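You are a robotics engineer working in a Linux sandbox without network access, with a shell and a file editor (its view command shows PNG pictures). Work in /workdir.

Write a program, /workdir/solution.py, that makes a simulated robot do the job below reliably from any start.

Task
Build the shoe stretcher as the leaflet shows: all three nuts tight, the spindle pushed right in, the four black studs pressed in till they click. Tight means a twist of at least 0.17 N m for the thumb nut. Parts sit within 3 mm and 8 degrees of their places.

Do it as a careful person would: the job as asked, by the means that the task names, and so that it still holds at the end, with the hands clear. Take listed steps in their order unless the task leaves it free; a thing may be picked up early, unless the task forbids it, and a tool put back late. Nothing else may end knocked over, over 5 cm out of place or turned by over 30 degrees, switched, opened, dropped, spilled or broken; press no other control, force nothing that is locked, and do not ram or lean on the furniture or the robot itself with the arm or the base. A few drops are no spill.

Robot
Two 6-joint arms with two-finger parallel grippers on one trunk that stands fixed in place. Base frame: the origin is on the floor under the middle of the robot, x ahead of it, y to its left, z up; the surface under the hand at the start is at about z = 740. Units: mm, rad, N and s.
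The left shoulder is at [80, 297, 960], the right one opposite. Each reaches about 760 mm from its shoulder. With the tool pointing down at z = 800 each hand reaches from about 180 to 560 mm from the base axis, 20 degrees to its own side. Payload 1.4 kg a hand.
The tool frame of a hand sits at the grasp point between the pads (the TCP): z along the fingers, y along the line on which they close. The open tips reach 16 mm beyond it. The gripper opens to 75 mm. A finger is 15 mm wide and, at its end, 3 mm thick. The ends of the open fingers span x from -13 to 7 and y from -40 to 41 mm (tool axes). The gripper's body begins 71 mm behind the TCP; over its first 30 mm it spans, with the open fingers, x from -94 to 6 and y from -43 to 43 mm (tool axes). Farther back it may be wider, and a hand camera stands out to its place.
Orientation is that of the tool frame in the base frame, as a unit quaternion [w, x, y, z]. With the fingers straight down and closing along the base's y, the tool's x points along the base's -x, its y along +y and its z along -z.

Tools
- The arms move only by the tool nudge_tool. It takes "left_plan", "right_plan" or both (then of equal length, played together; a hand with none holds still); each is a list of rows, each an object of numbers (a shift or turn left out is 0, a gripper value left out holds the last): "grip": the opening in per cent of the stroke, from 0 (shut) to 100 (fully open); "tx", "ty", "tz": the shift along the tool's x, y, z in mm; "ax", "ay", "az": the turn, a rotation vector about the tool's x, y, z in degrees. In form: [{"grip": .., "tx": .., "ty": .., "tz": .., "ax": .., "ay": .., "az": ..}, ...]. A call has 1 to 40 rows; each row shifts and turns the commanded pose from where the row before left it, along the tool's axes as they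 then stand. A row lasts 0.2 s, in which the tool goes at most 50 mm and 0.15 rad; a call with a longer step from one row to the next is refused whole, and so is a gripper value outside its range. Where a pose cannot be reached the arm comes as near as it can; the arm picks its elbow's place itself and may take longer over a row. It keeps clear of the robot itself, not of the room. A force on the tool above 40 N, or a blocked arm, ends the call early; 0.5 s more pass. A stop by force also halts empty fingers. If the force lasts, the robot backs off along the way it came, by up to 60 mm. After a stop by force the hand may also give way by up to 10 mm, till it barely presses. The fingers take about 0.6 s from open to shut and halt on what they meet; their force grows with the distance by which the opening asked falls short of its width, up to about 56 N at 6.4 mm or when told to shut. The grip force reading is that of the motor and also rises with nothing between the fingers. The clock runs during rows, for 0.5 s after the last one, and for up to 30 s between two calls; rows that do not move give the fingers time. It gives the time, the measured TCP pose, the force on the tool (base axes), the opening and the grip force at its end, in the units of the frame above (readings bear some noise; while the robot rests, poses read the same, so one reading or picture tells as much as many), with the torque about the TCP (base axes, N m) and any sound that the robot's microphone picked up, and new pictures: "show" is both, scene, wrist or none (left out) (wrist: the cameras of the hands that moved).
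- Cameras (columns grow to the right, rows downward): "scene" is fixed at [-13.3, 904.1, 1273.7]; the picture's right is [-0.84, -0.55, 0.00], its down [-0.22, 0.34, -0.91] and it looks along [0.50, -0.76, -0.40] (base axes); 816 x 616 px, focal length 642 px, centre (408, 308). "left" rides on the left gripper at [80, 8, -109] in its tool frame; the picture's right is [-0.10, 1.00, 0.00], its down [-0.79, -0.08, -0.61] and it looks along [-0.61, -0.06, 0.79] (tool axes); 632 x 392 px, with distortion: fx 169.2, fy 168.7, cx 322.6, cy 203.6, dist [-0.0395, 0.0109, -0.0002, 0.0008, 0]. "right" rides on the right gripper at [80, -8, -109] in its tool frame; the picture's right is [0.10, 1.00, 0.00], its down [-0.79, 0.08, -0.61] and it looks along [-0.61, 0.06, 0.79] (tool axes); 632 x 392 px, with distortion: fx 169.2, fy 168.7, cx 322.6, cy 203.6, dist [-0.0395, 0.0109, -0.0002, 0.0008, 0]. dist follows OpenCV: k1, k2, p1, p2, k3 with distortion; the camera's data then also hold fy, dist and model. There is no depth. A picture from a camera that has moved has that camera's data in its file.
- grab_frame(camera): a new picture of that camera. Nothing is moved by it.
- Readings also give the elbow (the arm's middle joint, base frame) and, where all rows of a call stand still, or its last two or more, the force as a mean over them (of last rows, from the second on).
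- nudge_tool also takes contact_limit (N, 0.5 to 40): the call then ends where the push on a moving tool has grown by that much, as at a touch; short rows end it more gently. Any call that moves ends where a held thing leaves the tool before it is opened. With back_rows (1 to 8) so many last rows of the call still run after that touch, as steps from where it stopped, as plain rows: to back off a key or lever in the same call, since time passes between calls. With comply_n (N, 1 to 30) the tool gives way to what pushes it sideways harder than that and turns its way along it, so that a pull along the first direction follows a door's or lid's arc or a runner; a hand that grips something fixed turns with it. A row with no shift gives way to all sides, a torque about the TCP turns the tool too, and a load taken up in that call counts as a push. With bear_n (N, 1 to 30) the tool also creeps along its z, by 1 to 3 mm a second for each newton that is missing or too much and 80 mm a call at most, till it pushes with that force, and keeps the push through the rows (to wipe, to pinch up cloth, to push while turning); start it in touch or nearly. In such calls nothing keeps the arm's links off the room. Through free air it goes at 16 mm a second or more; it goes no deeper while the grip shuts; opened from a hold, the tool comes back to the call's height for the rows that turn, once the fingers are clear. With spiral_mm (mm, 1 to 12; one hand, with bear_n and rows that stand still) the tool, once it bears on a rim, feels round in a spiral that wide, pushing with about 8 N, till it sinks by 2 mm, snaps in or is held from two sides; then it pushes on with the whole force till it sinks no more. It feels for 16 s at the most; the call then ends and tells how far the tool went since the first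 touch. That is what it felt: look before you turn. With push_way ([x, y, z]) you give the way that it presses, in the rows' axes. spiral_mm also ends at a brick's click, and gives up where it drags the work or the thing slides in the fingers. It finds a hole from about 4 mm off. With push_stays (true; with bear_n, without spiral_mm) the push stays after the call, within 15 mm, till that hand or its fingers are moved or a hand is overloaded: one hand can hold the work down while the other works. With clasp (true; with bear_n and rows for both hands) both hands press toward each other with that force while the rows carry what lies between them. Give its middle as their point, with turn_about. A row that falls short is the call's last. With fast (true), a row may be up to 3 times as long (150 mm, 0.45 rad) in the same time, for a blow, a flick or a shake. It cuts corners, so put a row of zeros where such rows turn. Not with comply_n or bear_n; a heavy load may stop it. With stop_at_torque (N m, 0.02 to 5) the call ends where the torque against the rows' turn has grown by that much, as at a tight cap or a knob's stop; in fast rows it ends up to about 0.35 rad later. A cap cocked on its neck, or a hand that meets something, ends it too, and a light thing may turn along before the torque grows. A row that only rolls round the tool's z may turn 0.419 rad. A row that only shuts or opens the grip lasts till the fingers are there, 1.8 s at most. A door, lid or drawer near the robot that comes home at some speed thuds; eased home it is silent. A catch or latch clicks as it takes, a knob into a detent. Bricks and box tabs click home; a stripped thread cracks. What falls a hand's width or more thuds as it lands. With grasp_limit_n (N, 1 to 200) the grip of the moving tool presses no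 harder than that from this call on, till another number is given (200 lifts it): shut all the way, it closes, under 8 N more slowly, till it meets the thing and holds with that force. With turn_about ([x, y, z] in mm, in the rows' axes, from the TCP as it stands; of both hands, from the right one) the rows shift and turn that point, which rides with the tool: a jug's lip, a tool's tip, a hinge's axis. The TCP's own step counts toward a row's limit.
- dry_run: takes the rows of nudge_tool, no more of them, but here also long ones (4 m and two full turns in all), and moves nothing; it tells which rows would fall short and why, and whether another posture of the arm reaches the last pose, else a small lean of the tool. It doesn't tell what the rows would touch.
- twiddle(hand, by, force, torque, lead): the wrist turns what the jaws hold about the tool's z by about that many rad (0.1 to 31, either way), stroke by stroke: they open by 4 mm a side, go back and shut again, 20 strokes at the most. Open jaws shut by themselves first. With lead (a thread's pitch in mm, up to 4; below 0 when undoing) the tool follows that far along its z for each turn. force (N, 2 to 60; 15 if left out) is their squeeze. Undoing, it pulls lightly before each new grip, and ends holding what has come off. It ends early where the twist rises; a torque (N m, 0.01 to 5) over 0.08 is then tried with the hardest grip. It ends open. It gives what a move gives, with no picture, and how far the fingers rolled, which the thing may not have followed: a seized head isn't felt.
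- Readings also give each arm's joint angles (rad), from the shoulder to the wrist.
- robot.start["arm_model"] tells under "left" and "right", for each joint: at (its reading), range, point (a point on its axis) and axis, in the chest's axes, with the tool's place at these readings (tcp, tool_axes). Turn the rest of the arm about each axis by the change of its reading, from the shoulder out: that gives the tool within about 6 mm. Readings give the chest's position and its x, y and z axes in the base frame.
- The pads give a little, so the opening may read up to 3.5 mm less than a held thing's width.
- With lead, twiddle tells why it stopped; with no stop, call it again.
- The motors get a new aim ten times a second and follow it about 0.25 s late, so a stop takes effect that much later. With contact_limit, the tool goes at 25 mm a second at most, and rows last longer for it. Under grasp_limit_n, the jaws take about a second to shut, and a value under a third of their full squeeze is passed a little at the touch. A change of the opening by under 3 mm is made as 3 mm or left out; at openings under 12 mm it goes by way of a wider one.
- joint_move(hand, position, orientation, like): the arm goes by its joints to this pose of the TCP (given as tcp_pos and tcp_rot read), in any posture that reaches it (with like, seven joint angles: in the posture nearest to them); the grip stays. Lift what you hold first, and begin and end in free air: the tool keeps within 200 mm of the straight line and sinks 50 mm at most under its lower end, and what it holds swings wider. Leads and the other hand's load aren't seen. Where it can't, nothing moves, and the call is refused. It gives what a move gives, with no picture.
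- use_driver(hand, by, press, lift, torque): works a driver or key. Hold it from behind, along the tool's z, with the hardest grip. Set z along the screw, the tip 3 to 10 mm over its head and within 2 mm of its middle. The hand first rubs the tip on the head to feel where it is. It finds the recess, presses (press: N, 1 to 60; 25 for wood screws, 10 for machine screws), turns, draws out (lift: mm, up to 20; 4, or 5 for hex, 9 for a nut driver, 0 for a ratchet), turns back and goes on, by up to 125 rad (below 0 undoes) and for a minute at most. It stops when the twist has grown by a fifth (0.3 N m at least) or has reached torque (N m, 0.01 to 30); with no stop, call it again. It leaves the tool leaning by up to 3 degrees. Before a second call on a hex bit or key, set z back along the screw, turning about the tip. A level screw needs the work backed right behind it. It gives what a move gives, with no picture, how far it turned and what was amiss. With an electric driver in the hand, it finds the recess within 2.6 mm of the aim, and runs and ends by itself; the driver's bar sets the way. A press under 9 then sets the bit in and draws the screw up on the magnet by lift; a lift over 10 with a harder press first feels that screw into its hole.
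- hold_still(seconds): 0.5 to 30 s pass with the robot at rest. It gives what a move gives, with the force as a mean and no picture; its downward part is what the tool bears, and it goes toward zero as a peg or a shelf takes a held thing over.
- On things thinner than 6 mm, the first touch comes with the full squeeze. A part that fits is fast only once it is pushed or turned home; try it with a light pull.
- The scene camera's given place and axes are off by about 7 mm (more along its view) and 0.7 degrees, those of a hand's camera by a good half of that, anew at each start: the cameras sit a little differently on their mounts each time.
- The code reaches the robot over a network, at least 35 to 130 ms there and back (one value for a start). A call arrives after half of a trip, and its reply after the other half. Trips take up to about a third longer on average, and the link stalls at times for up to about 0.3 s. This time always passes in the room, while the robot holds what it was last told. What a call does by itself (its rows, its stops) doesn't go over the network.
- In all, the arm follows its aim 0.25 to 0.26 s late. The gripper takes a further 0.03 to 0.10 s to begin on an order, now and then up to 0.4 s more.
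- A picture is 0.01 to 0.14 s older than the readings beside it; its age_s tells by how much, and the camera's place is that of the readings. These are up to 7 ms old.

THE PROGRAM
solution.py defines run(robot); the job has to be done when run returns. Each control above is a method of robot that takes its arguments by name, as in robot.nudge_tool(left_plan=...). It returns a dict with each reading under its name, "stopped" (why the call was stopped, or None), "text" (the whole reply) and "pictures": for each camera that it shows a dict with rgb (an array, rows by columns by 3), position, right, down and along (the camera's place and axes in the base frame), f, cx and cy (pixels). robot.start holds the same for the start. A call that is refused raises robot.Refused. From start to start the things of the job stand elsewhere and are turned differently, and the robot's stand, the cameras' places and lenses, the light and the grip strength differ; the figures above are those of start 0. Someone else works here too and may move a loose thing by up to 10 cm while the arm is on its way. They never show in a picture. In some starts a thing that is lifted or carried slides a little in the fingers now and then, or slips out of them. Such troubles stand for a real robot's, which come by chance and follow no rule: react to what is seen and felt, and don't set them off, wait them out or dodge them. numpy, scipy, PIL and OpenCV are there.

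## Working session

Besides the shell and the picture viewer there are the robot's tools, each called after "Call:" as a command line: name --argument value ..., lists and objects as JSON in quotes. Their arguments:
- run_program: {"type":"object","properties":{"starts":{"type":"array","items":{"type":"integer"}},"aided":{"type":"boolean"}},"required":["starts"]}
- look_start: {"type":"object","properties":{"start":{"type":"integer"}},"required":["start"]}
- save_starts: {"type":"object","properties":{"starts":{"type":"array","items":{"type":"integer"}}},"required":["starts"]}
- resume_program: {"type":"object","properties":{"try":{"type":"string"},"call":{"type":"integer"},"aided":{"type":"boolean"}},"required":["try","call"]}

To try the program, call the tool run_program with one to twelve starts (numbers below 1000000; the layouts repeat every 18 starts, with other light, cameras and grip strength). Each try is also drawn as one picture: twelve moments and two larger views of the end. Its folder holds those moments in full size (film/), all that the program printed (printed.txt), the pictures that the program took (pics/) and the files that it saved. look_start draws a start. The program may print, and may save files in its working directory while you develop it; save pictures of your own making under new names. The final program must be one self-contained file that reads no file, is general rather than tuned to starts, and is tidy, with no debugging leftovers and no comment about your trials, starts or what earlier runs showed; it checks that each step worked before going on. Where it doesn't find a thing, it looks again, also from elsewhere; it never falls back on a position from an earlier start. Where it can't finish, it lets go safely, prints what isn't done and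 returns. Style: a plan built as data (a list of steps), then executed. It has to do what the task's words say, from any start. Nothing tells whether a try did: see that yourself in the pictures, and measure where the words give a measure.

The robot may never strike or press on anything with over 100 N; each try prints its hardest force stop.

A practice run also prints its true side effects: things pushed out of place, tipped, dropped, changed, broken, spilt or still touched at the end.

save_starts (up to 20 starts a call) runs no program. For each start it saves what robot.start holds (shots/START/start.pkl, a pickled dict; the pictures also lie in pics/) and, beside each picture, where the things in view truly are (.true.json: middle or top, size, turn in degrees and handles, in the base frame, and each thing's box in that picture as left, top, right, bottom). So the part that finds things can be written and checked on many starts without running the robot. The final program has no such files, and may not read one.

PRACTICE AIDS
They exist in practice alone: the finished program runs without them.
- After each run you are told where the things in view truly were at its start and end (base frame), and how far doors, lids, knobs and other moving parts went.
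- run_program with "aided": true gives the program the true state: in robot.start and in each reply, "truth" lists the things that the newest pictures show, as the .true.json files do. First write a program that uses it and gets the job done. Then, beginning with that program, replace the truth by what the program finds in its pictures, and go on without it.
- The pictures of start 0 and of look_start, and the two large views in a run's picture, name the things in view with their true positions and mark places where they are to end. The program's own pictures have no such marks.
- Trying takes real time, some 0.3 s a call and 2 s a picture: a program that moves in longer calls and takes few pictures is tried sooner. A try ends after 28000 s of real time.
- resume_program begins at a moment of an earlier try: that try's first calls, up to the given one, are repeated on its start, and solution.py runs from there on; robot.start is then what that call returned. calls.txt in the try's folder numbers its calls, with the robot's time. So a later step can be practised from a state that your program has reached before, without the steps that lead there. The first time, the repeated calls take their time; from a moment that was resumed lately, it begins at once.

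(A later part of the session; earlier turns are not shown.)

```bash
cd /workdir/src; cat p8_job.py
```

```text
# ---------------------------------------------------------------- the bench

SURVEY = (((400, 120, 920), -15, 20), ((450, 380, 920), 10, 28), ((330, 300, 900), 0, 8))
FIXTURES, PARTS = ("leaflet", "board", "rack"), [kind for kind in LOOKS if kind not in ("board", "rack")]
WORK_ZONE, SPINDLE_LANE = np.array([(-118, -50), (152, 50)]), np.array([(-372, -24), (-110, 24)])


def outside(box_corners, points):
    """How far points lie outside a rectangle."""
    return np.maximum(box_corners[0] - points[..., :2], points[..., :2] - box_corners[1]).max(-1)


class Bench:
    """Finds the things on the table, takes them and puts them down."""

    def __init__(self, robot):
        self.world = World()
        self.hands = self.world.arms = [Hand(self.world, name, robot) for name in SIDES]
        self.table, self.site, self.seat, self.reserved = None, None, None, np.zeros(MAP_SIZE, bool)
        self.setbacks, self.dice = 0, np.random.default_rng(0)

    def whim(self, size):
        """After a setback, a random addition to the costs makes the next attempt a different one."""
        return self.dice.random(size) * 0.6 * self.setbacks

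    def terrain(self, but=None):
        return Terrain(self.world.bodies(but))

    def park(self, hand):
        if not hand.parked:
            hand.travel(tool_pose((230, 500 * hand.side, 950), 40 * hand.side), self.terrain(hand.load))
            hand.parked = True

    def move(self, hand, goal, opening=None):
        for other in self.hands:
            if other is not hand:
                self.park(other)
        hand.travel(goal, self.terrain(hand.load), opening)

    def survey_poses(self):
        return [(hand, tool_pose((x, y * hand.side, z), yaw * hand.side, tilt))
                for hand in self.hands for (x, y, z), yaw, tilt in SURVEY]

    def survey(self):
        """Looks over the table from both sides, and charts its edges and the leaflet."""
        shots = []
        for hand, T in self.survey_poses():
            self.move(hand, T, 75)
            shots.append((hand, hand.reading, hand.snapshot()))
            self.world.observe(hand, shots[-1][2], [kind for kind in LOOKS if kind not in ("link", "spindle", "stud")])
            shots[-1][2].blurred.clear()
        for hand, reading, view in shots:
            view.pose = hand.pose_for(reading) @ hand.mount
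        bare, white = (chart_colour([view for _, _, view in shots], colour) for colour in (BARE, WHITE))
        self.table, leaflet = table_room(bare), leaflet_pose(bare, white)
        if leaflet is not None and not self.world.named("leaflet"):
            Thing(self.world, "leaflet", leaflet @ shift(y=-8), scatter(0, 0))
        self.complete()

    def viewpoints(self, spot, count):
        """Hands and tool poses from which a spot is seen well, from different sides."""
        terrain, options, chosen = self.terrain(), [], []
        for hand, turn, tilt, far in itertools.product(self.hands, range(-90, 91, 30), (0, 15, 30, 45), (115, 170)):
            bearing = np.arctan2(*(spot - arm_base(hand.side))[1::-1]) / DEG
            T = tool_pose((*spot[:2], TABLE + 15), bearing + turn, tilt) @ shift(-30, 0, -far)
            if terrain.depth(2, T, np.vstack([finger_probes(75), BODY_PROBES])) < -20 and not hand.load:
                options.append((reach_cost(hand, T) + abs(turn) / 90 + abs(tilt - 15) / 40 + far / 200, hand, T))
        for cost, hand, T in sorted(options, key=lambda option: option[0]):
            if np.isfinite(cost) and len(chosen) < count and all(gap_between(T, S)[1] > 50 for _, S in chosen):
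                chosen.append((hand, T))
        return chosen

    def missing(self):
        """The kinds to look for: parts that are unaccounted for, or what they lie on."""
        world = self.world
        holders = [kind for kind in HOLDERS if not world.named(kind) and (world.loads[kind] or kind == "frame")]
        riding = [kind for holder in holders for kind, _ in world.loads[holder]]
        return holders + [kind for kind in PARTS[1:] if len(world.named(kind)) + riding.count(kind) < COUNTS[kind]]

    def lookouts(self):
        """Where to look from: around the places where things were lost, then all over the table."""
        for spot in self.world.lost:
            yield from ((*viewpoint, (spot, 220)) for viewpoint in self.viewpoints(spot, 3))
        for x, y in ((380, 0), (380, -260), (380, 260), (620, -250), (620, 0), (620, 250), (620, 470), (240, 130),
                     (240, -130), (350, 470), (400, -470)):
            yield from ((*viewpoint, None) for viewpoint in self.viewpoints(np.array([x, y, TABLE]), 1))
        yield from ((hand, T, None) for hand, T in self.survey_poses() if not hand.load)

    def homes(self):
        """The places made for parts, each as the kind, the holder and the poses that the part may have there."""
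        for holder in self.world.things:
            for kind, place in HOLDERS.get(holder.kind, ()):
                yield kind, holder, [holder.pose() @ place]

    def search_homes(self, hand, view):
        for kind, holder, poses in list(self.homes()):
            taken = any(t.kind == kind and norm(t.pose()[:3, 3] - poses[0][:3, 3]) < 10 for t in holder.riders())
            if kind in self.missing() and not taken and norm(poses[0][:3, 3] - view.pose[:3, 3]) < 330:
                thing = Thing(self.world, kind, poses[0], scatter(1, 1), holder)
                if not self.world.choose(hand, view, thing, poses, scatter(3, 1.5), World.FIND):
                    self.world.forget(thing)

    def search_from(self, hand, T, area):
        """Looks for what is missing: standing on the table, in a place made for it, or fallen."""
        self.move(hand, T, 75)
        world, view = self.world, hand.snapshot()
        world.observe(hand, view, self.look_alikes(*self.missing()), area=area)
        if world.lost:
            self.search_homes(hand, view)
        if world.lost and self.missing():
            known = list(world.things)
            world.observe(hand, view, self.missing(), True, area)
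            for thing in [t for t in world.things if t not in known and not t.holder and t.nearest > 260]:
                for hand, T in self.viewpoints(thing.middle(), 1):
                    self.move(hand, T, 75)
                    world.observe(hand, hand.snapshot(), [thing.kind], True, (thing.middle(), 60))
                if thing in world.things and thing.nearest > 260:
                    world.forget(thing)

    def complete(self):
        """Looks around until every part is accounted for."""
        lookouts = self.lookouts()
        while self.missing():
            hand, T, area = next(lookouts, (None, None, None))
            if not hand:
                raise Trouble(f"not found: {', '.join(self.missing())}")
            with contextlib.suppress(Trouble):
                self.search_from(hand, T, area)
        self.world.lost.clear()

    def look_alikes(self, *kinds):
        """These kinds, and the loose parts that may have been taken for them."""
        colours = {LOOKS[kind].colour for kind in kinds}
        return sorted({*kinds, *(t.kind for t in self.world.things
                                 if t.kind in PARTS and not t.holder and LOOKS[t.kind].colour in colours)})

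    def confirm(self, hand, thing):
        """Looks at a thing that is about to be taken; True if it is what and where it was thought to be."""
        world, before = self.world, thing.pose()
        seen = hand.look(*filter(None, [thing.holder]), thing)
        seen[-1] = seen[-1] or (thing.score > 0.35 and self.world.named("frame") and self.on_frame(thing))
        if thing.holder and seen[0] is False and not seen[-1]:
            world.lose(thing.holder)
        elif not thing.holder and thing.kind != "frame" and (not seen[-1] or thing.nearest > 240):
            world.observe(hand, hand.view, self.look_alikes(thing.kind), before[2, 2] < 0.9, (thing.middle(), 140))
        if thing in world.things and not seen[-1]:
            world.lose(thing)
        return thing in world.things and np.all(np.array(gap_between(before, thing.pose())) < (14, 8))

    def grasp(self, hand, thing, grip):
        """From above the grip, goes down and closes."""
        hand.go([shift(z=9) @ thing.pose() @ grip.tool], 14)
        before, gone = thing.middle(), hand.look(thing) == [False] and thing.score < 0.3
        if gone:
            self.world.lose(thing)
        if gone or norm(thing.middle() - before) > 6:
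            raise Trouble(f"the {thing.kind} has been moved")
        tool = thing.pose() @ grip.tool
        hand.ease(shift(z=-1.5) @ tool, 4)
        if hand.pose()[2, 3] > tool[2, 3] + 4:
            raise Trouble(f"the fingers did not get down beside the {thing.kind}")
        hand.grip(0)
        widths = [grip.width] if np.allclose(grip.tool, grip.square) else [pinch.width for pinch in PINCHES[thing.kind]]
        if not min(widths) - 4 < hand.opening + 1 < max(widths) + 4:
            raise Trouble(f"the fingers did not close properly on the {thing.kind}")
        thing.place(thing.pose(), scatter(2, 1.5), hand)
        hand.load, hand.fits = thing, grip.fits

    def lift(self, hand, grip):
        """Lifts what was grasped and sees how it lies in the fingers, which square and centre it between them."""
        thing, square = hand.load, inverse(grip.square)
        if thing.kind == "bearing" and (hand.opening > 20.4) != (grip.width > 20.4):
            square, thing.local = square @ spin(Z, 90), thing.local @ spin(Z, 90)
        hand.rise(22, 8)
        if np.allclose(grip.tool, grip.square):
            local = nudge(move_of(thing.local @ inverse(square)) * (0, 1, 0, 1, 0, 1)) @ square
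            lever = twist_map(inverse(local))
            thing.place(hand.pose() @ local, lever @ scatter((1.5, 0.7, 2), 0.7) @ lever.T, hand)
            hand.look(thing)
        else:
            hand.look()
            poses = [blend(hand.pose() @ square, thing.pose(), share) for share in (0, 0.3, 0.6, 1)]
            if not self.world.choose(hand, hand.view, thing, poses, scatter(3, 2)):
                self.world.track(hand, hand.view, thing, (10, 20))

    def take(self, find, goals):
        """Picks up the thing that find names, in a grip that leads on to one of the goals. Gives the hand."""
        for _ in range(5):
            self.complete()
            thing = find()
            hand, grip, opening = Routes(self, thing, goals()).first()
            self.move(hand, self.above(hand, thing.pose() @ grip.tool), opening)
            if self.confirm(hand, thing):
                self.grasp(hand, thing, grip)
                self.lift(hand, grip)
                return hand
        raise Trouble("a part was not where it had been seen")

    @staticmethod
    def above(hand, tool):
        """The pose from which to look at a grip."""
        return shift(z=HOVER if np.isfinite(reach_cost(hand, shift(z=HOVER) @ tool)) else 30) @ tool

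    def bring(self, find, goals):
        """Takes a thing, by way of stops if need be, until a hand holds it so that it can go to one of the goals."""
        for _ in range(7):
            hand = next((hand for hand in self.hands if hand.load), None) or self.take(find, goals)
            goal, stop = Routes(self, hand.load, goals()).next(hand)
            if goal:
                return hand, goal
            self.set_down(hand, stop)
            if not goals():
                return None, None
        raise Trouble("a part could not be brought round")

    def put_away(self):
        """Sets down whatever is held."""
        if any(hand.load for hand in self.hands):
            self.bring(None, list)

    def set_down(self, hand, T):
        thing = hand.load
        self.move(hand, shift(z=15) @ T @ inverse(thing.local))
        hand.look(thing)
        hand.go([shift(z=-3.5) @ T @ inverse(thing.local)], 4)
        T = shift(*(thing.middle() - carry(T, thing.shape.middle))[:2]) @ T
        self.let_go(hand, 14)
        thing.place(T, on_table(T, 2, 1.5) + scatter(3, 0.3) * (T[2, 2] < 0.99))
        if hand.look(thing) == [False]:
            self.world.lose(thing)

    def let_go(self, hand, spare):
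        """Opens the fingers by so much and rises clear; the load stays where it is."""
        thing, hand.load = hand.load, None
        if thing:
            thing.place(thing.pose(), scatter(1, 1))
        hand.grip(hand.opening + spare)
        hand.rise(max(mm for mm in (20, 35, 50) if mm == 20 or np.isfinite(reach_cost(hand, shift(z=mm) @ hand.pose()))))

    def recover(self):
        """After a setback, raises the hands. After every second one, a load is set down to be taken afresh."""
        for hand in self.hands:
            if hand.load:
                hand.rise(35, 5)
            elif not hand.parked:
                self.let_go(hand, 12)
        if self.setbacks % 2 == 0 and not any(hand.load and hand.load.kind == "stud" for hand in self.hands):
            self.put_away()

    def withdraw(self):
        """Lets go of everything and takes the hands clear."""
        for action in (self.recover, self.put_away, *(lambda hand=hand: self.park(hand) for hand in self.hands)):
            try:
                action()
            except Trouble as trouble:
                print(f"While withdrawing: {trouble}.")

    def choose_site(self):
        """Where the frame is to lie: in easy reach, with a free lane for the spindle and few parts in the way."""
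        frame = self.world.named("frame")[0]
        sites = np.array([frame.pose()] + [flat(x, y, yaw) for x in range(280, 461, 10) for y in range(-130, 131, 10)
                                           for yaw in range(-122, -57, 8)])
        yaws = np.arctan2(sites[:, 1, 0], sites[:, 0, 0]) / DEG
        cost = (norm(sites[:, :2, 3] - (350, 0)) / 90) ** 2 + ((yaws + 90) / 30) ** 2 + self.whim(len(sites))
        cost[0] -= 1.5
        spots = carry_each(sites, np.array([(-90, 13, 0), (27, 24, 0), (27, -24, 0), (112, 16, 0), (112, -16, 0),
                                            (-260, 0, 0), (-150, 0, 0)]))
        reach = np.array([norm((spots - arm_base(side))[..., :2]) for side in SIDES.values()])
        cost += 0.1 * np.maximum(reach - 465, 240 - reach).min(0).clip(0).sum(1) + 0.1 * (280 - spots[..., 0].min(1)).clip(0)
        corners = carry_each(sites, np.array(box(*WORK_ZONE.T.ravel(), 0, 0)))
        cost += 0.3 * (25 - lookup(self.table, corners).min(1)).clip(0)
        back, gaps = np.linalg.inv(sites), {}
        for thing in self.world.things:
            if thing is not frame and not thing.holder:
                points = carry(thing.pose(), thing.shape.laden(thing.load()).probes)
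                points = carry_each(back, thin(points[points[:, 2] < TABLE + 60] * (1, 1, 0), 8))
                gap = gaps[thing] = outside(WORK_ZONE, points).min(1)
                if thing.kind in FIXTURES:
                    gap = np.minimum(gap, outside(SPINDLE_LANE, points).min(1))
                    cost += 0.03 * (35 - gap).clip(0) + 2 * (8 - gap).clip(0)
                else:
                    cost += np.where(gap < 14, 2.5, 0.04 * (40 - gap).clip(0))
        return sites[cost.argmin()]

    def lay_frame(self):
        """Clears a site and lays the frame there."""
        self.put_away()
        self.complete()
        site = self.site = self.choose_site()
        self.reserved = outside(WORK_ZONE, carry(inverse(site), np.dstack([MAP_POINTS, np.zeros(MAP_SIZE)]))) < 10

        def in_the_way():
            return next((t for t in self.world.things if t.kind in PARTS[1:] and not t.holder and outside(
                WORK_ZONE, carry(inverse(site) @ t.pose(), t.shape.probes)).min() < 12), None)

        while in_the_way():
            thing = in_the_way()
            self.bring(lambda: self.nearest(thing.kind, thing.middle()), list)
        if not self.at_site((8, 6)):
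            reserved, self.reserved = self.reserved, np.zeros(MAP_SIZE, bool)
            hand, _ = self.bring(self.frame, lambda: [[site]])
            self.set_down(hand, site)
            self.reserved = reserved
            self.complete()
        if not self.at_site():
            raise Trouble("the frame is not at its site")

    def at_site(self, leeway=(25, 15)):
        return np.all(np.array(gap_between(self.frame().pose(), self.site)) <= leeway)

    def frame(self):
        return self.world.named("frame")[0]

    def on_frame(self, thing):
        return thing.kind != "frame" and outside(WORK_ZONE, carry(inverse(self.frame().pose()), thing.middle())) < -15

    def nearest(self, kind, spot):
        """Of the parts of a kind that are not yet built in, the nearest to a spot."""
        loose = [t for t in self.world.named(kind) if t.holder not in self.world.named("frame")]
        return min(loose, key=lambda t: norm(t.middle() - spot))
```

```bash
cd /workdir/src; cat p0_head.py p2_arm.py p7_hand.py
```

```text
"""Builds the shoe stretcher.

The wrist cameras find the parts by fitting outline models to their pictures. The same fits
calibrate the arms and show how a part lies in the fingers. PLAN, at the end of the file, lists
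the steps of the leaflet; each step is carried out, checked and, if need be, repeated.
Units are mm and rad; a pose is a 4x4 matrix.
"""
import contextlib
import copy
import itertools
import re
from dataclasses import dataclass
from functools import cached_property

import cv2
import numpy as np
from scipy.interpolate import PchipInterpolator
from scipy.spatial import ConvexHull, HalfspaceIntersection
from scipy.spatial.transform import Rotation

TABLE = 740.0
DEG = np.pi / 180
X, Y, Z = np.eye(3)


class Trouble(Exception):
    """A step did not go as intended and has to be begun again."""


# ---------------------------------------------------------------- poses

def unit(v):
    v = np.asarray(v, float)
    return v / np.maximum(np.linalg.norm(v, axis=-1, keepdims=True), 1e-12)


def norm(v):
    return np.linalg.norm(v, axis=-1)


def pose(place=(0, 0, 0), turn=None):
    """The pose at a place, turned by a rotation vector or matrix."""
    T = np.eye(4)
    T[:3, 3] = place
    if turn is not None:
        turn = np.asarray(turn, float)
        T[:3, :3] = turn if turn.ndim == 2 else cv2.Rodrigues(turn)[0]
    return T


def shift(x=0.0, y=0.0, z=0.0):
    return pose((x, y, z))


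def spin(axis, degrees, about=(0, 0, 0)):
    """A turn about an axis through a point."""
    T = pose(turn=np.asarray(axis) * degrees * DEG)
    T[:3, 3] = about - T[:3, :3] @ about
    return T


def flat(x, y, yaw=0.0, z=TABLE):
    return pose((x, y, z), Z * yaw * DEG)


def inverse(T):
    return pose(-T[:3, :3].T @ T[:3, 3], T[:3, :3].T)


def carry(T, points):
    return np.asarray(points, float) @ T[:3, :3].T + T[:3, 3]


def turn_of(T):
    return Rotation.from_matrix(T[:3, :3]).as_rotvec()


def yaw_of(T):
    return np.arctan2(T[1, 0], T[0, 0]) / DEG


def gap_between(A, B):
    """Distance in mm and angle in degrees between two poses."""
    return norm(A[:3, 3] - B[:3, 3]), norm(turn_of(inverse(A) @ B)) / DEG


def blend(A, B, share):
    T = A @ pose(turn=turn_of(inverse(A) @ B) * share)
    T[:3, 3] = A[:3, 3] + (B[:3, 3] - A[:3, 3]) * share
    return T


def nudge(move):
    """The pose of a small move, given as (turn, shift)."""
    return pose(move[3:], move[:3])


def move_of(T):
    return np.r_[turn_of(T), T[:3, 3]]


def scatter(degrees, mm):
    """The covariance of a small move; each spread is one number or one for each axis."""
    return np.diag(np.r_[np.ones(3) * degrees * DEG, np.ones(3) * mm] ** 2)


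def twist_map(T):
    """Maps a small (turn, shift) in the axes of T to one about the base origin."""
    M = np.kron(np.eye(2), T[:3, :3])
    M[3:, :3] = np.cross(T[:3, 3], T[:3, :3].T).T
    return M


# ---------------------------------------------------------------- arm geometry

SIDES = {"left": 1, "right": -1}
JOINT_LOW = np.array([-2.58, -1.53, 0.42, -1.53, -1.53, -2.05])
JOINT_HIGH = np.array([2.58, 2.05, 3.05, 1.53, 1.53, 2.05])
UPPER_ARM, FOREARM, WRIST = 264.0, (245.0, 60.0), 74.0
FLANGE = np.array([-44.0, 0.0, -166.3])
JOINT_AXES, STIFFNESS = (2, 1, 1, 1, 0, 2), np.array([85e3, 85e3, 85e3, 10e3, 10e3, 10e3])
DOWN = spin(Y, 180)


def arm_base(side):
    return np.array([60.0, 300.0 * side, 960.0])


def arm_chain(side, q):
    """The frames of the six joints, then that of the tool."""
    links = ((arm_base(side), Z * q[0]), (X * 20, Y * q[1]), (Z * UPPER_ARM, Y * (q[2] - np.pi / 2)),
             ((FOREARM[0], 0, FOREARM[1]), Y * (q[3] - np.pi / 2)), (-Z * WRIST, X * q[4]), ((0, 0, 0), Z * q[5]),
             (FLANGE, Y * np.pi))
    return list(itertools.accumulate((pose(*link) for link in links), np.matmul))


def arm_joints(side, T):
    """The joint angles for one tool pose or a stack of them; beyond reach the elbow reads below its limit."""
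    M = T[..., :3, :3] @ DOWN[:3, :3]
    wrist = T[..., :3, 3] - M @ FLANGE - arm_base(side)
    yaw = np.arctan2(wrist[..., 1], wrist[..., 0])
    c, s = np.cos(yaw)[..., None], np.sin(yaw)[..., None]
    out, across = c * M[..., 0, :] + s * M[..., 1, :], c * M[..., 1, :] - s * M[..., 0, :]
    pitch = np.arctan2(out[..., 2], M[..., 2, 2])
    r = np.hypot(wrist[..., 0], wrist[..., 1]) - 20 + WRIST * np.sin(pitch)
    z = wrist[..., 2] + WRIST * np.cos(pitch)
    forearm = np.hypot(*FOREARM)
    bend = np.arccos(np.clip((r * r + z * z - UPPER_ARM ** 2 - forearm ** 2) / (2 * UPPER_ARM * forearm), -1, 1))
    shoulder = np.arctan2(r, z) - np.arctan2(forearm * np.sin(bend), UPPER_ARM + forearm * np.cos(bend))
    elbow = bend + np.arctan2(FOREARM[1], FOREARM[0])
    return np.stack([yaw, shoulder, elbow, pitch - shoulder - elbow + np.pi,
                     np.arcsin(np.clip(-across[..., 2], -1, 1)), np.arctan2(across[..., 0], across[..., 1])], -1)


def tool_pose(place, yaw=0.0, tilt=0.0, lean=0.0):
    """Fingers down with the camera behind them as seen along the yaw, then tilted forward and leant aside."""
    return pose(place, Z * yaw * DEG) @ spin(Y, -tilt) @ spin(X, lean) @ DOWN


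# ---------------------------------------------------------------- moving

class Hand(Arm):
    """Moves one arm. Goals are true poses; the aim is the commanded pose, in the arm's own reckoning."""

    def __init__(self, world, name, robot):
        super().__init__(world, name)
        self.robot, self.load, self.fits, self.parked, self.creep = robot, None, False, False, 0
        self.take_in(robot.start)
        self.read(robot.start)
        self.aim = self.reading
        self.find_mount(robot.start["pictures"][name])

    def take_in(self, reply):
        self.text, self.joints = reply.get("text") or "", reply[f"{self.name}_joint angles"]

    def call(self, control, aim, **options):
        """Uses a control of the robot to get to an aim. False if the move was stopped or fell short."""
        try:
            reply = getattr(self.robot, control)(**options)
        except self.robot.Refused as refusal:
            raise Trouble(f"the robot refused a move: {refusal}") from None
        self.take_in(reply)
        for arm in self.world.arms:
            arm.read(reply)
        self.world.clicked |= bool(re.search("heard.*(snap|click)", self.text))
        done = not reply["stopped"] and "out of reach" not in self.text
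        self.aim, self.creep = (aim, self.creep + 1) if done else (self.reading, np.inf)
        if self.load and ("left the tool" in self.text or self.opening < 1.5):
            raise Trouble(f"the {self.drop().kind} slipped out")
        return done

    def drop(self):
        """Notes that the hand no longer has its load."""
        thing, self.load = self.load, None
        self.world.lose(thing)
        return thing

    def reset_aim(self):
        """The command creeps from call to call and is only roughly known after a stop; a joint move sets it anew."""
        if self.creep > 4:
            with contextlib.suppress(Trouble):
                self.call("joint_move", self.aim, hand=self.name, position=self.aim[:3, 3].tolist(), like=list(self.joints),
                          orientation=np.roll(Rotation.from_matrix(self.aim[:3, :3]).as_quat(), 1).tolist())
                self.creep = 0

    def rows(self, aims, pace, degrees_a_row):
        """Rows that lead through the aims, each with the aim at which it ends."""
        here = self.aim
        for aim in aims:
            mm, degrees = gap_between(here, aim)
            swing = np.abs(arm_joints(self.side, aim) - arm_joints(self.side, here))[:3].max() / (0.02 + pace / 350)
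            count, start = max(1, int(np.ceil(max(mm / pace, degrees / degrees_a_row, swing) - 1e-6))), here
            for k in range(1, count + 1):
                there = blend(start, aim, k / count)
                move = move_of(inverse(here) @ there) / np.repeat([DEG, 1], 3)
                yield dict(zip(("ax", "ay", "az", "tx", "ty", "tz"), move.round(4).tolist())), there
                here = there

    def drive(self, aims, pace, opening=None, **options):
        """Goes through aims at so many mm a row. False if it was stopped on the way."""
        steps = list(self.rows(aims, pace, 24 if options.get("fast") else min(8.4, pace / 2)))
        if opening is not None:
            steps[0][0]["grip"] = float(np.clip(opening / 0.75, 0, 100))
        for first in range(0, len(steps), 40):
            part = steps[first:first + 40]
            if not self.call("nudge_tool", part[-1][1], **{f"{self.name}_plan": [row for row, _ in part]}, **options):
                return False
        return True

    def go(self, goals, pace, opening=None, force=(0, 0, 0), **options):
        return self.drive([self.reading_for(T, force) for T in goals], pace, opening, **options)

    def ease(self, goal, pace):
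        """Goes on down to a goal, allowing for how far the tool now trails its command sideways."""
        lag = np.clip(self.aim[:3, 3] - self.reading[:3, 3], -2, 2) * (0.8, 0.8, 0)
        return self.drive([shift(*lag) @ self.reading_for(goal)], pace)

    def rise(self, mm, pace=14):
        self.drive([shift(z=mm) @ self.aim], pace)

    def grip(self, opening):
        self.drive([self.aim], 1, opening)

    def sweep(self, A, B):
        """Poses from A to B along which the joints turn evenly and the height changes evenly."""
        qa, qb = arm_joints(self.side, A), arm_joints(self.side, B)
        count = int(max(np.abs(qb - qa).max() / 0.068, gap_between(A, B)[0] / 18)) + 1
        path = np.array([arm_chain(self.side, q)[6] for q in np.linspace(qa, qb, count + 1)])
        path[:, 2, 3] = np.linspace(A[2, 3], B[2, 3], count + 1)
        path[0], path[-1] = A, B
        return path

    def drawn_in(self, T):
        """The tool upright and near the shoulder, on the same bearing and with the same roll."""
        q = arm_joints(self.side, T)
        place = arm_base(self.side) + (360 * np.cos(q[0]), 360 * np.sin(q[0]), -110)
        return tool_pose(place, (q[0] + np.clip(q[5], -1.6, 1.6)) / DEG)

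    def path_to(self, goal, terrain, opening, roundabout):
        """A path that keeps the hand and its load above the terrain, and above low things that it does not show."""
        here, paths = self.pose(), []
        margin, floor = (13, 32) if self.load else (24, 48)
        points = [finger_probes(opening), finger_probes(self.opening), BODY_PROBES]
        points += [carry(self.load.local, self.load.shape.laden(self.load.load()).probes)] if self.load else []
        points = np.vstack(points)
        for stations in ([here, self.drawn_in(here), self.drawn_in(goal), goal], [here, goal])[:2 - roundabout]:
            path = np.vstack([self.sweep(A, B) for A, B in zip(stations, stations[1:])])
            needed = np.maximum(terrain.depth(2, path, points) + margin + 30 * bool(self.world.lost), 0)
            apart = np.abs(np.arange(len(path))[:, None] - np.arange(len(path)))
            low = TABLE + floor - carry_each(path, points)[..., 2].min(1)
            needed = np.maximum(needed, low * (np.minimum(apart[0], apart[-1]) > 2))
            lifts = (needed - 8 * np.maximum(apart - 2, 0)).max(1).clip(0)
            path[:, 2, 3] += lifts
            q = arm_joints(self.side, path)
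            beyond = np.maximum(JOINT_LOW - q, q - JOINT_HIGH).clip(0).max()
            path = [path[0]] * (1 + (lifts[0] > 8)) + [*path[2:-1:2]] + [path[-1]] * (1 + (lifts[-1] > 8)) + [goal]
            paths.append((len(path) + lifts.max() / 5 + 500 * beyond, path))
        return min(paths, key=lambda entry: entry[0])[1]

    def travel(self, goal, terrain, opening=None):
        self.parked = False
        for attempt in range(3):
            self.reset_aim()
            path = self.path_to(goal, terrain, self.opening if opening is None else opening, attempt > 0)
            if self.go(path, 45, opening) or gap_between(self.pose(), goal)[0] < 12:
                return
        raise Trouble(f"the {self.name} hand did not get to its goal")

    def snapshot(self):
        return self.world.view(self, self.robot.grab_frame(camera=self.name)["pictures"][self.name])

    def look(self, *wanted):
        """Updates the things near the camera; tells for each wanted one whether it is about where it should be."""
        world, view = self.world, self.snapshot()
        near = [(norm(t.middle() - view.pose[:3, 3]), t) for t in world.things
                if t.kind in LOOKS and not t.holder and t not in wanted and view.inside(view.project(t.middle()))]
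        for distance, thing in sorted(near, key=lambda entry: entry[0] / np.sqrt(entry[1].shape.radius))[:4]:
            if distance < 400:
                world.track(self, view, thing, ())
        for thing in wanted:
            thing.unsettle(thing.play(0.3, 0.5))
        self.view = view
        return [world.track(self, view, thing) for thing in wanted]
```

```bash
cd /workdir/src; cat p6_plan.py p5_site.py hook.py
```

```text
# ---------------------------------------------------------------- planning

FINGER_PROBES = np.vstack([thin(FINGERS[1].points[FINGERS[1].points[:, 2] > -8], 5), thin(FINGERS[1].points, 16)])
BODY_PROBES = np.vstack([PALM.vertices, CAMERA.vertices, thin(np.vstack([PALM.points, CAMERA.points]), 36)])
PAD_PROBES = np.array([(x, 0, z) for z in range(-12, 16, 3) for x in np.linspace(7, -6.7 - 0.75 * (14.5 - z), 5)])
JOINT_MARGIN = np.array([0.1, 0.1, 0.15, 0.06, 0.06, 0.1])
HOVER, STOP_COST = 45, 2.0


def finger_probes(opening):
    one = FINGER_PROBES + np.asarray(opening)[..., None, None] * Y / 2
    return np.concatenate([one, one * (1, -1, 1)], axis=-2)


def carry_each(poses, points):
    return points @ poses[..., :3, :3].swapaxes(-1, -2) + poses[..., None, :3, 3]


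class Terrain:
    """Height maps of the work area: as it is, and widened by a small and a large margin."""

    def __init__(self, bodies):
        chart = relief(bodies)
        self.charts = [chart, widen(chart, 2.5), widen(chart, 10)]

    def depth(self, margin, poses, points):
        """How far the points, carried by each of the poses, reach into the terrain."""
        points = carry_each(poses, points)
        return (lookup(self.charts[margin], points) - points[..., 2]).max(-1)

    def cost(self, margin, tools, openings):
        """Infinite where the hand would touch something, and small where it would come close."""
        fingers = finger_probes(openings)
        blocked = (self.depth(margin, tools, fingers) > 0) | (self.depth(2, tools, BODY_PROBES) > -3)
        return np.where(blocked, np.inf, 0.4 * (self.depth(margin + 1, tools, fingers) > 0))


def reach_cost(arm, tools):
    """Infinite where the arm cannot take the tool or meets its own camera, and small where a joint is near its limit."""
    q = arm.joints_for(tools)
    slack = np.minimum(q - JOINT_LOW, JOINT_HIGH - q) - JOINT_MARGIN
    camera = carry_each(tools, CAMERA.balls[0][0][None])[..., 0, :] - arm_base(arm.side)
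    upper = np.stack([np.cos(q[..., 0]) * np.sin(q[..., 1]), np.sin(q[..., 0]) * np.sin(q[..., 1]), np.cos(q[..., 1])], -1)
    room = norm(camera - upper * np.clip((camera * upper).sum(-1, keepdims=True), -60, UPPER_ARM))
    return np.where((slack.min(-1) < 0) | (room < 115), np.inf, 0.5 * (np.clip(1 - slack / 0.25, 0, 1) ** 2).sum(-1))


@dataclass
class Pinch:
    """Where the fingers can close on a part: the point between them, and the direction in which they close."""
    point: tuple
    across: np.ndarray
    width: float
    cost: float = 0.0
    fits: bool = True


def toe_pinches(side):
    return [Pinch((-53, 1.2 * side, 13), Y, 25.4), Pinch((-60, 0.8 * side, 14), Y, 24.6, 0.5),
            Pinch((-9, 4.3 * side, 25), Y, 27.7, 0.8, False), Pinch((22, -0.5 * side, 17), Y, 40.7, 0.4, False),
            Pinch((44, -4 * side, 11), Y, 33.8, 1.5, False), Pinch((-30, -6 * side, 18.3), Z, 36.7, 0.8, False),
            Pinch((14, -8 * side, 16), Z, 32.3, 0.5, False)]


PINCHES = {
    "frame": [Pinch((27, 0, 40), Y, 53.8), Pinch((-3, 0, 3.3), Y, 17.9), Pinch((-50, 0, 3.3), Y, 17.9, 1.0)]
    + [Pinch((27, y, 40), spin(Z, yaw)[:3, 0], 5.8, 1.0) for y in (24, -24) for yaw in range(0, 180, 30)],
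    "left toe": toe_pinches(1),
    "right toe": toe_pinches(-1),
    "heel": [Pinch((0, 0, 20), X, 35.2), Pinch((6, 0, 20), Y, 49.2, 0.3)],
    "wedge": [Pinch((-5, 0, 34.2), Y, 23.6), Pinch((-5, 0, 24), Y, 23.6, 0, False), Pinch((0, 0, 24), X, 26.5, 0.5, False)],
    "bearing": [Pinch((0, 0, 26.6), Y, 19.6), Pinch((0, 0, 26.6), X, 21.6, 0.3),
                Pinch((0, 0, 15), Y, 19.6, 0, False), Pinch((0, 0, 15), X, 21.6, 0, False)],
    "link": [Pinch((0, 0, 3), X, 23.6), Pinch((0, 0, 3), Y, 63.8, 0.8)],
    "nut": [Pinch((0, 0, 10.5), Y, 22.6), Pinch((0, 0, 6.5), Y, 22.6, 0.5, False)],
    "stud": [Pinch((0, 0, 15.3), Y, 15.6), Pinch((0, 0, 10), Y, 15.6, 0.5, False)],
    "spindle": [Pinch((-15, 0, -2), Y, 7.7), Pinch((20, 0, -2), Y, 7.7, 0.5, False),
                Pinch((60, 0, -2), Y, 7.7, 1.5, False)],
}
HANDLE = Pinch((-104, 0, -5), Y, 24.4)
GRIP = [("tool", float, (4, 4)), ("square", float, (4, 4)), ("width", float), ("cost", float), ("fits", bool)]
SKEWS = list(itertools.product(range(-45, 46, 15), range(-30, 31, 15)))


def combine(*choices):
    """All products of one pose from each list of (pose, cost) choices, with the sums of their costs."""
    poses, costs = np.eye(4)[None], np.zeros(1)
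    for options in choices:
        poses = (poses[:, None] @ np.array([T for T, _ in options])).reshape(-1, 4, 4)
        costs = np.add.outer(costs, [cost for _, cost in options]).ravel()
    return poses, costs


def grips_on(kind, pinches, yaw=0, lean=0):
    """Tool poses in a part's axes. A skewed grip is turned and leant off the square one that it closes to."""
    shape, grips = SHAPES[kind], []
    twins = shape.twins()[:12] if shape.axis is Z else shape.twins() if shape.axis is X else [np.eye(4)]
    rest = ([(spin(Z, 0), 0), (spin(Z, 180), 0)], [(shift(z=-10), 0), (shift(z=-13.5), 0.6)])
    tilts = [(spin(Y, tilt), 0) for tilt in range(-180, 180, 10)]
    for pinch in pinches:
        at = [(twin @ pose(pinch.point), pinch.cost) for twin in twins]
        facing = [(pose(turn=Rotation.align_vectors([pinch.across], [Y])[0].as_matrix()) @ DOWN, 0)]
        square, _ = combine(at, facing, tilts, *rest)
        pads = carry_each(square, np.vstack([PAD_PROBES + s * (pinch.width / 2 + 1.5) * Y for s in (1, -1)]))
        free = ~np.any([(pads @ planes[:, :3].T + planes[:, 3]).max(-1).min(-1) < 0 for planes in shape.planes], axis=0)
        tools, costs = combine(at, [(spin(Z, yaw), (yaw / 25) ** 2)], facing, tilts, [(spin(X, lean), (lean / 15) ** 2)], *rest)
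        grips += [(tools[k], square[k], pinch.width, costs[k], pinch.fits) for k in np.flatnonzero(free)]
    return np.rec.array(grips, dtype=GRIP)


class Routes:
    """The ways to bring a thing to a goal, at once or by way of stops on the table.

    A goal is a list of poses that the thing passes in one grip; without goals, any stop will do that leaves it upright.
    """

    def __init__(self, job, thing, goals, grips=None):
        self.job, self.thing, self.goals = job, thing, goals
        self.terrain = job.terrain(but=thing)
        self.grips = grips_on(thing.kind, PINCHES[thing.kind]) if grips is None else grips

    def costs(self, T, grips, terrain, margin, spare, strict=30):
        """For each hand and each grip, the cost of holding the thing at a pose."""
        tools = T @ grips.tool
        slant = np.arccos(np.clip(-tools[:, 2, 2], -1, 1)) / DEG
        costs = np.full((2, len(tools)), np.inf)
        use = np.flatnonzero(slant < 66)
        for k, hand in enumerate(self.job.hands):
            costs[k, use] = np.maximum(reach_cost(hand, tools[use]), reach_cost(hand, shift(z=30) @ tools[use]))
        use = np.flatnonzero(np.isfinite(costs).any(0))
        costs[:, use] += terrain.cost(margin, tools[use], np.minimum(grips.width[use] + spare, 75))
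        return costs + 0.5 * (slant / strict) ** 2

    def to_goals(self, grips):
        """For each goal, hand and grip, the cost of finishing there."""
        if not self.goals:
            return np.full((1, 2, len(grips)), np.inf)
        strict = 30 if self.thing.kind == "frame" else 15
        costs = [np.max([self.costs(T, grips, self.terrain, 0, 7, strict) for T in goal], axis=0) for goal in self.goals]
        return np.where(grips.fits, costs, np.inf)

    def to_stops(self, grips):
        return np.array([self.costs(T, grips, self.terrain, 1, 14) for T in self.stops]) + self.stop_costs[:, None, None]

    @cached_property
    def free_places(self):
        shape, ups, as_is = self.thing.shape, LOOKS[self.thing.kind].rests, self.thing.pose()[2, :3]
        ups = ups[:1] if as_is @ ups[0] > 0.8 else ups + (as_is,) * int(np.max(np.array(ups) @ as_is) < 0.98)
        room = np.minimum(room_in((self.terrain.charts[0] <= TABLE) & ~self.job.reserved), self.job.table - 15)
        spots, places = np.mgrid[260:540:10, -330:331:10].reshape(2, -1).T, []
        for (k, up), yaw in itertools.product(enumerate(ups), range(0, 360, 30)):
            rest = spin(Z, yaw) @ shape.lying(up)
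            clear = lookup(room, spots[:, None] + thin(carry(rest, shape.probes)[:, :2], 8)).min(1)
            for anchor in ((420, 220), (420, -220), (340, 0)):
                best = np.argmax(np.minimum(clear, 40) - 0.15 * norm(spots - anchor) - 99 * (clear < 10))
                cost = max(0, 1 - clear[best] / 35) + (up is as_is) * (20 if self.thing.kind == "stud" else 3)
                if clear[best] >= 10:
                    places.append((shift(*spots[best], TABLE) @ rest, cost, k == 0))
        if not places:
            raise Trouble(f"there is no free place for the {self.thing.kind}")
        return [np.array(column) for column in zip(*places)]

    stops = property(lambda self: self.free_places[0])
    stop_costs = property(lambda self: self.free_places[1])

    @cached_property
    def onward(self):
        """For each stop, the cost from there on; for each hand and grip, the same while it holds the thing."""
        at_stops, holding = self.to_stops(self.grips), self.to_goals(self.grips).min(0)
        for _ in range(3):
            from_stop = (at_stops + holding + self.grips.cost).min((1, 2)) + STOP_COST
            from_stop[self.free_places[2] & (not self.goals)] = 0
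            holding = np.minimum(holding, (at_stops + from_stop[:, None, None]).min(0))
        return from_stop, holding

    def first(self):
        """The hand, the grip and the opening with which to begin."""
        T, terrain = self.thing.pose(), self.job.terrain()

        def best(grips, spares, later):
            costs = np.array([self.costs(T, grips, terrain, 1, spare) + 0.25 * k for k, spare in enumerate(spares)])
            costs += later + grips.cost
            for spare in range(6, max(spares), 10):
                costs[np.array(spares) > spare] += np.where(np.isinf(self.costs(T, grips, self.terrain, 0, spare)), np.inf, 0)
            k, side, index = np.unravel_index(np.argmin(costs + self.job.whim(costs.shape[1:])), costs.shape)
            return costs[k, side, index], self.job.hands[side], grips[index], min(grips.width[index] + spares[k], 75)

        cost, *choice = best(self.grips, (24, 16, 10), self.to_goals(self.grips).min(0))
        if cost > STOP_COST:
            cost, *choice = best(self.grips, (24, 16, 10), self.onward[1])
        if np.isinf(cost) and not self.job.on_frame(self.thing):
            cost, *choice = min((best(grips_on(self.thing.kind, PINCHES[self.thing.kind], *skew), (50, 30), self.onward[1])
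                                 for skew in SKEWS), key=lambda option: option[0])
        if np.isinf(cost):
            raise Trouble(f"there is no way to bring the {self.thing.kind}")
        return choice

    def next(self, hand):
        """Where to take the thing, as it now lies in the hand: a goal, or a stop with None for the goal."""
        held = np.rec.array([(inverse(self.thing.local),) * 2 + (hand.opening + 1, 0, hand.fits)], dtype=GRIP)
        side = self.job.hands.index(hand)
        direct = self.to_goals(held)[:, side, 0]
        if direct.min() > STOP_COST:
            by_stop = self.to_stops(held)[:, side, 0] + np.minimum(self.onward[0], 50)
            if by_stop.min() < direct.min():
                return None, self.stops[by_stop.argmin()]
        if np.isinf(direct.min()):
            raise Trouble(f"there is nowhere to take the {self.thing.kind}")
        return self.goals[direct.argmin()], None


# ---------------------------------------------------------------- the table as a map

CELL, MAP_CORNER, MAP_SIZE = 2.5, np.array([-150.0, -850.0]), np.array([520, 680])
MAP_POINTS = np.moveaxis(np.indices(MAP_SIZE), 0, 2) * CELL + MAP_CORNER
PLATFORM_EDGE, PLATFORM_TOP = 172, 878


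def lookup(chart, points):
    cells = np.clip(np.rint((points[..., :2] - MAP_CORNER) / CELL).astype(int), 0, MAP_SIZE - 1)
    return chart[cells[..., 0], cells[..., 1]]


def widen(chart, mm):
    size = 2 * round(mm / CELL) + 1
    return cv2.dilate(chart, cv2.getStructuringElement(cv2.MORPH_ELLIPSE, (size, size)))


def room_in(mask):
    """For each cell of a mask, the distance to its border."""
    return cv2.distanceTransform(mask.astype(np.uint8), cv2.DIST_L2, 5) * CELL


def relief(bodies):
    """The height of whatever is uppermost in each cell: the table, the robot's stand or one of the bodies."""
    chart = np.where(MAP_POINTS[..., 0] < PLATFORM_EDGE, PLATFORM_TOP, TABLE).astype(np.float32)
    for shape, T in bodies:
        for corners, planes in zip(shape.corners, shape.planes):
            cells = (carry(T, corners)[:, :2] - MAP_CORNER) / CELL
            window = tuple(slice(max(int(a), 0), max(int(b) + 2, 0)) for a, b in zip(cells.min(0), cells.max(0)))
            a, b, c, d = (planes @ inverse(T)).T
            depth = -(MAP_POINTS[window] @ [a, b] + d) + 0.4 * CELL * np.hypot(a, b)
            top = np.where(c > 0, depth / np.maximum(c, 1e-6), np.inf).min(2)
            bottom = np.where(c <= 0, depth / np.minimum(c, -1e-6), -np.inf).max(2)
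            chart[window] = np.maximum(chart[window], np.where(top > bottom, top, TABLE))
    return chart


def chart_colour(views, colour):
    """For each cell of the table's plane, the most that any of the views shows of a colour there."""
    points = np.dstack([MAP_POINTS, np.full(MAP_SIZE, TABLE)])
    return np.max([view.chart(view.colours[..., colour].copy(), points) for view in views], axis=0)


def table_room(bare):
    """How far each cell lies inside the edges of the table."""
    mask = cv2.morphologyEx((bare > 0.6).astype(np.uint8), cv2.MORPH_OPEN, np.ones((13, 13)))
    outline = max(cv2.findContours(mask, cv2.RETR_EXTERNAL, cv2.CHAIN_APPROX_SIMPLE)[0], key=cv2.contourArea)
    return room_in(paint([cv2.convexHull(outline)], MAP_SIZE[::-1]))


def leaflet_pose(bare, white):
    """The leaflet's lower edge is where a white strip of its width rises from bare table."""
    along, ends = np.arange(-200, 201, 20), (-240, -225, 225, 240)
    sheet = np.array([(x, y, 0) for x in along for y in (8, 16, 24)])
    around = np.array([(x, y, 0) for x in along for y in (-8, -16)] + [(x, y, 0) for x in ends for y in (4, 12, 20)] * 2)
    places, contrast, best = MAP_POINTS[260:460:2, 200:480:2].reshape(-1, 1, 2), white - bare, (-1, None)
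    for yaw in range(-124, -54, 4):
        inner, outer = (lookup(contrast, places + carry(spin(Z, yaw), points)[:, :2]) for points in (sheet, around))
        score = inner.mean(1) - np.minimum(outer, 0).mean(1) - 2 * np.maximum(outer, 0).mean(1)
        if score.max() > best[0]:
            best = (score.max(), flat(*places[score.argmax(), 0], yaw))
    return best[1] if best[0] > 0.8 else None
TR=open('trace.txt','a',buffering=1)
def tr(*a): print(*a,file=TR)
class Tap:
    def __init__(s,robot):
        s.robot=robot; s.start=robot.start; s.Refused=robot.Refused; s.n=0; s.last=robot.start; s.truth=list(robot.start.get('truth',[])); s.replay=getattr(robot,'__dict__',{}).get('replay')
        s.f=None if s.replay else open('log.pk','wb'); s.dump('start',{},robot.start)
    def dump(s,name,k,r):
        if s.f:
            r=dict(r); r['pictures']={c:{**p,'rgb':cv2.imencode('.png',np.asarray(p['rgb']),[16,1])[1]} for c,p in (r.get('pictures') or {}).items()}
            pickle.dump((s.n,name,k,r),s.f); s.f.flush()
    def __getattr__(s,name):
        def f(**k):
            try: r=getattr(s.robot,name)(**k)
            except s.Refused as e:
                s.n+=1; tr(f'#{s.n} REFUSED',name,e); s.dump(name,k,{'refused':str(e)}); raise
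            s.n+=1; s.dump(name,k,r)
            if time.time()-T0>WALL and not s.replay: print('WALL LIMIT at',s.n); tr('WALL LIMIT'); raise Stop()
            if 'left_tcp_pos' in r: s.last=r
            if r.get('truth'): s.truth=r['truth']
            ex=[l for l in r['text'].split('\n') if l.strip() and not any(l.startswith(k) for k in ['t:','left_','right_','chest','left joints allow','right joints allow'])]
            if ex and name!='grab_frame': tr('#%d'%s.n,name,' | '.join(ex)[:200])
            return r
        return f
def N(b): return '#%d'%(b.hands[0].robot.n if hasattr(b,'hands') else b.robot.n)
def wrap(cls,name,before=None,after=None):
    old=getattr(cls,name)
    def f(s,*a,**k):
        if before: before(s,*a,**k)
        r=old(s,*a,**k)
        if after: after(s,r,*a,**k)
        return r
    setattr(cls,name,f)
def overlay(h,view):
    w=h.world
    if os.environ.get('NOV'): return
    os.makedirs('v',exist_ok=True)
    cv2.imwrite('v/%04d.jpg'%h.robot.n,drawview(view,[(t.shape,t.pose()) for t in w.things if t.kind!='leaflet' and norm(t.middle()-view.pose[:3,3])<600],2,[b for a in w.arms for b in a.bodies()])[:560],[1,88])
def hstate(h): return f'F{h.force.round()} Mz{h.torque[2]:.2f} w{h.opening:.1f} lag{h.aim[:3,3]-h.reading[:3,3]}'
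VIEWS=bool(os.environ.get('VIEWS'))
def miss(h,t):
    c=[u for u in h.robot.truth if NAMES.get(u['name'])==t.kind]
    if not c or t is not h.load: return ''
    u=min(c,key=lambda u:norm(t.middle()-u['centre'])); T=t.pose()
    return ' (dz%.0f tilt%.0f/%.0f)'%(t.middle()[2]-u['centre'][2],np.arccos(min(abs(T[2,2]),1))/DEG if t.kind!='spindle' else np.arcsin(T[2,0])/DEG,u['tilt'])
def _looked(h,r,*wanted):
    tr(N(h),' look',h.name[0],' '.join(f'{t.kind}:{str(o)[0]}{t.score:.2f}'+miss(h,t) for t,o in zip(wanted,r)))
    if VIEWS or False in r: overlay(h,h.view)
wrap(Hand,'look',after=_looked)
def _observed(w,r,arm,view,kinds,fallen=False,area=None):
    tr(N(arm),' observe',kinds if len(kinds)<5 else 'all',fallen,' '.join(f'{t.kind[:5]}{t.score:.2f}' for t in w.things if t.kind in kinds and not t.holder))
    if VIEWS or len(kinds)<5: overlay(arm,view)
wrap(World,'observe',after=_observed)
def _chose(w,r,arm,view,t,poses,doubt,*a):
    tr(N(arm),' choose',t.kind,r,'%.2f'%t.score,'moved',move_of(inverse(poses[0])@t.pose())/np.repeat([DEG,1],3))
    if VIEWS or not r: overlay(arm,view)
wrap(World,'choose',after=_chose)
wrap(World,'lose',before=lambda w,t:tr(N(w.arms[0]),' LOST',t.kind,show(t.pose())))
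wrap(Routes,'first',after=lambda s,r:tr(N(r[0]),'plan',s.thing.kind,show(s.thing.pose()),r[0].name,showtool(s.thing.pose()@r[1].tool),'skew%.0f'%gap_between(r[1].tool,r[1].square)[1],'w%.0f o%.0f'%(r[1].width,r[2])))
wrap(Bench,'grasp',after=lambda b,r,h,t,g:tr(N(b),' grasped',t.kind,hstate(h),'off',(inverse(t.pose()@g.tool)@h.pose())[:3,3]))
wrap(Bench,'set_down',before=lambda b,h,T:tr(N(b),' set_down',h.load.kind,show(T)))
wrap(Bench,'choose_site',after=lambda b,r:tr(N(b),' site',show(r)))
wrap(Builder,'leave',after=lambda b,r,h,s,tw:tr(N(b),' left',s.kind,r,b.offset(b.occupant(s),s) if b.occupant(s) else None,'frame',show(b.frame().pose())))
wrap(Builder,'tap',after=lambda b,r,s:tr(N(b),' tapped',s.kind,r))
def _eased(h,r,goal,pace):
    b,seat=CUR.get('b'),CUR.get('seat')
    if seat and h.opening<2: tr(N(h),'  tip',carry(inverse(b.spot(seat)),carry(h.pose(),Z*16))-Z*SHAPES[seat.kind].vertices[:,2].max(),hstate(h))
wrap(Hand,'ease',after=_eased)
CUR={}
def _drove(h,r,aims,pace,opening=None,**k):
    b,seat=CUR.get('b'),CUR.get('seat')
    if pace<35 and seat and b.world.named('frame') and (h.load or (seat.kind=='nut' and 15<h.opening<25)):
        t=h.load or next((t for t in b.frame().riders() if t.kind==seat.kind and norm(b.offset(t,seat)[:2])<5),None)
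        if t and t.kind==seat.kind and (norm(b.offset(t,seat)[:2])<15 or t.kind=='spindle'): tr(N(h),'   ',hstate(h),'off',b.offset(t,seat),'yaw%.0f'%yaw_of(h.pose()@DOWN))
wrap(Hand,'drive',after=_drove)
class _P(pickle.Pickler):
    def persistent_id(s,o):
        if isinstance(o,Tap): return ('robot',)
        if isinstance(o,Shape):
            for k,v in SHAPES.items():
                if v is o: return ('shape',k)
        if isinstance(o,View): return ('none',)
        if isinstance(o,type) and globals().get(o.__name__) is o and o.__module__==Thing.__module__: return ('cls',o.__name__)
class _U(pickle.Unpickler):
    def persistent_load(s,p): return {'robot':lambda:s.robot,'shape':lambda:SHAPES[p[1]],'none':lambda:None,'cls':lambda:globals()[p[1]]}[p[0]]()
def _key(r): return '/workdir/w/ck/%.1f_%.1f_%.1f.pkl'%(r['t'],sum(r['left_tcp_pos']),sum(r['right_tcp_pos']))
def unpack(tap,name):
    u=_U(open(name,'rb')); u.robot=tap; tap.n,number,attempt,b=u.load(); return number,attempt,b
def carry_out(builder,name,operation,*details,first=0):
    tap=builder.hands[0].robot; CUR.update(b=builder,seat=details[0] if details else None)
    for builder.setbacks in range(first,ATTEMPTS):
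        number=[s[0] for s in PLAN].index(name)
        tr(f'=== #{tap.n} t{tap.last["t"]:.0f} cpu{time.process_time():.0f}',name,builder.setbacks)
        if not tap.replay:
            os.makedirs('ck',exist_ok=True)
            for fn in (_key(tap.last),'ck/%04d.pkl'%tap.n):
                with open(fn,'wb') as f: _P(f).dump((tap.n,number,builder.setbacks,builder))
        try:
            if builder.setbacks: builder.recover()
            operation(builder,*details); return True
        except Trouble as trouble:
            tr(N(builder),'SETBACK',trouble); print(N(builder),name,':',trouble)
    return False
def run(robot,ck=None):
    try: run_(robot,ck)
    except Stop: pass
    import resource; print('rss',resource.getrusage(resource.RUSAGE_SELF).ru_maxrss//1024,'wall',round(time.time()-T0))
def run_(robot,ck=None):
    tap=Tap(robot); number=attempt=0
    if not ck and tap.start['t']:
        num=lambda n:np.array(os.path.basename(n)[:-4].split('_'),float)
        ck='/workdir/w/ck/'+min(os.listdir('/workdir/w/ck'),key=lambda n:np.abs(num(n)-num(_key(tap.start))).sum()); print('restored',ck[14:],_key(tap.start)[14:])
    if ck: number,attempt,builder=unpack(tap,ck)
    else: builder=Builder(tap)
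    if START>=1000 and START<2000 and not ck: return drop_test(builder,tap)
    for step in PLAN[number:STOP_AT]:
        if not carry_out(builder,*step,first=attempt): print('NOT DONE from',step[0]); break
        attempt=0
    else: print('ALL DONE')
    builder.withdraw(); print('t',tap.last['t'],'calls',tap.n,'cpu',round(time.process_time()))
STOP_AT=None; T0=time.time(); WALL=3300
class Stop(BaseException): pass
try: START=int(os.getcwd().split('_start')[-1])
except ValueError: START=-1
DROPS=[['link','stud','left toe','nut','wedge'],['spindle','nut','right toe','stud','link'],['heel','stud','bearing','link','left toe','nut']]
def drop_test(b,tap):
    b.survey(); CUR.update(b=b,seat=None); rng=np.random.default_rng(START)
    for kind in DROPS[START%3]:
        tr(f'=== #{tap.n} t{tap.last["t"]:.0f} drop',kind); b.setbacks=0
        try:
            goal=lambda:[[flat(x,y,yaw,TABLE+40)] for x,y in((380,150),(380,-150)) for yaw in range(0,360,60)]
            h,g=b.bring(lambda:b.nearest(kind,np.array([350,0,740])),goal)
            stops=Routes(b,h.load,[]).stops; spot=stops[0][:3,3]; T=h.pose(); T[:3,3]=(*spot[:2],TABLE+65)
            T=T@spin(Y,rng.uniform(-25,25))@spin(X,rng.uniform(-15,15))
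            b.move(h,T); h.drive([shift(*rng.normal(size=2)*12)@h.aim],40,h.opening+20)
            if h.load: h.drop()
        except Trouble as e: tr(N(b),'SETBACK',e)
        for b.setbacks in (1,2):
            with open('ck/%04d.pkl'%tap.n,'wb') as f: _P(f).dump((tap.n,0,0,b))
            try:
                b.recover(); lost=list(b.world.lost)
                b.complete(); t=b.nearest(kind,lost[0] if lost else np.array([350,0,740])); tr(N(b),'FOUND',kind,show(t.pose()),[(u['centre'],u['tilt']) for u in tap.truth if NAMES.get(u['name'])==kind])
                h,g=b.bring(lambda:b.nearest(kind,t.middle()),goal); tr(N(b),'RECOVERED',kind); print('recovered',kind)
                if kind=='stud': b.move(h,flat(300,-420*h.side*-1,0,TABLE+5)@inverse(h.load.local)); t=h.load; b.let_go(h,10); b.world.forget(t); COUNTS[kind]-=1
                else: b.put_away()
                break
            except Trouble as e:
                tr(N(b),'SETBACK',e); print(kind,e)
                if 'not found' in str(e): COUNTS[kind]-=1; b.world.lost.clear(); break
    b.withdraw()
os.makedirs('ck',exist_ok=True)
_insert=Builder.insert
def spiral_insert(b,seat):
    if not seat.corner or START%2 or b.setbacks: return _insert(b,seat)
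    hand,twin=b.bring_to(seat,[shift(z=seat.release),shift(z=seat.entry)]); t=hand.load
    tool=lambda h:b.spot(seat)@shift(z=h)@twin@inverse(t.local)
    b.move(hand,tool(seat.entry+16)); b.sight(hand); hand.go([tool(seat.entry+6)],4); b.sight(hand); hand.ease(tool(seat.entry+1),4)
    hand.drive([hand.aim]*3,1,bear_n=8,spiral_mm=4,push_way=(hand.pose()[:3,:3].T@-Z).round(3).tolist())
    hand.aim,hand.creep=hand.reading,np.inf
    b.frame().unsettle(b.frame().play(1,2)); b.sight(hand); h=b.offset(t,seat); tr(N(b),'SPIRAL',h)
    if h[2]<seat.release+2.5: return hand,twin
    hand.rise(25,5); return _insert(b,seat)
Builder.insert=spiral_insert
```

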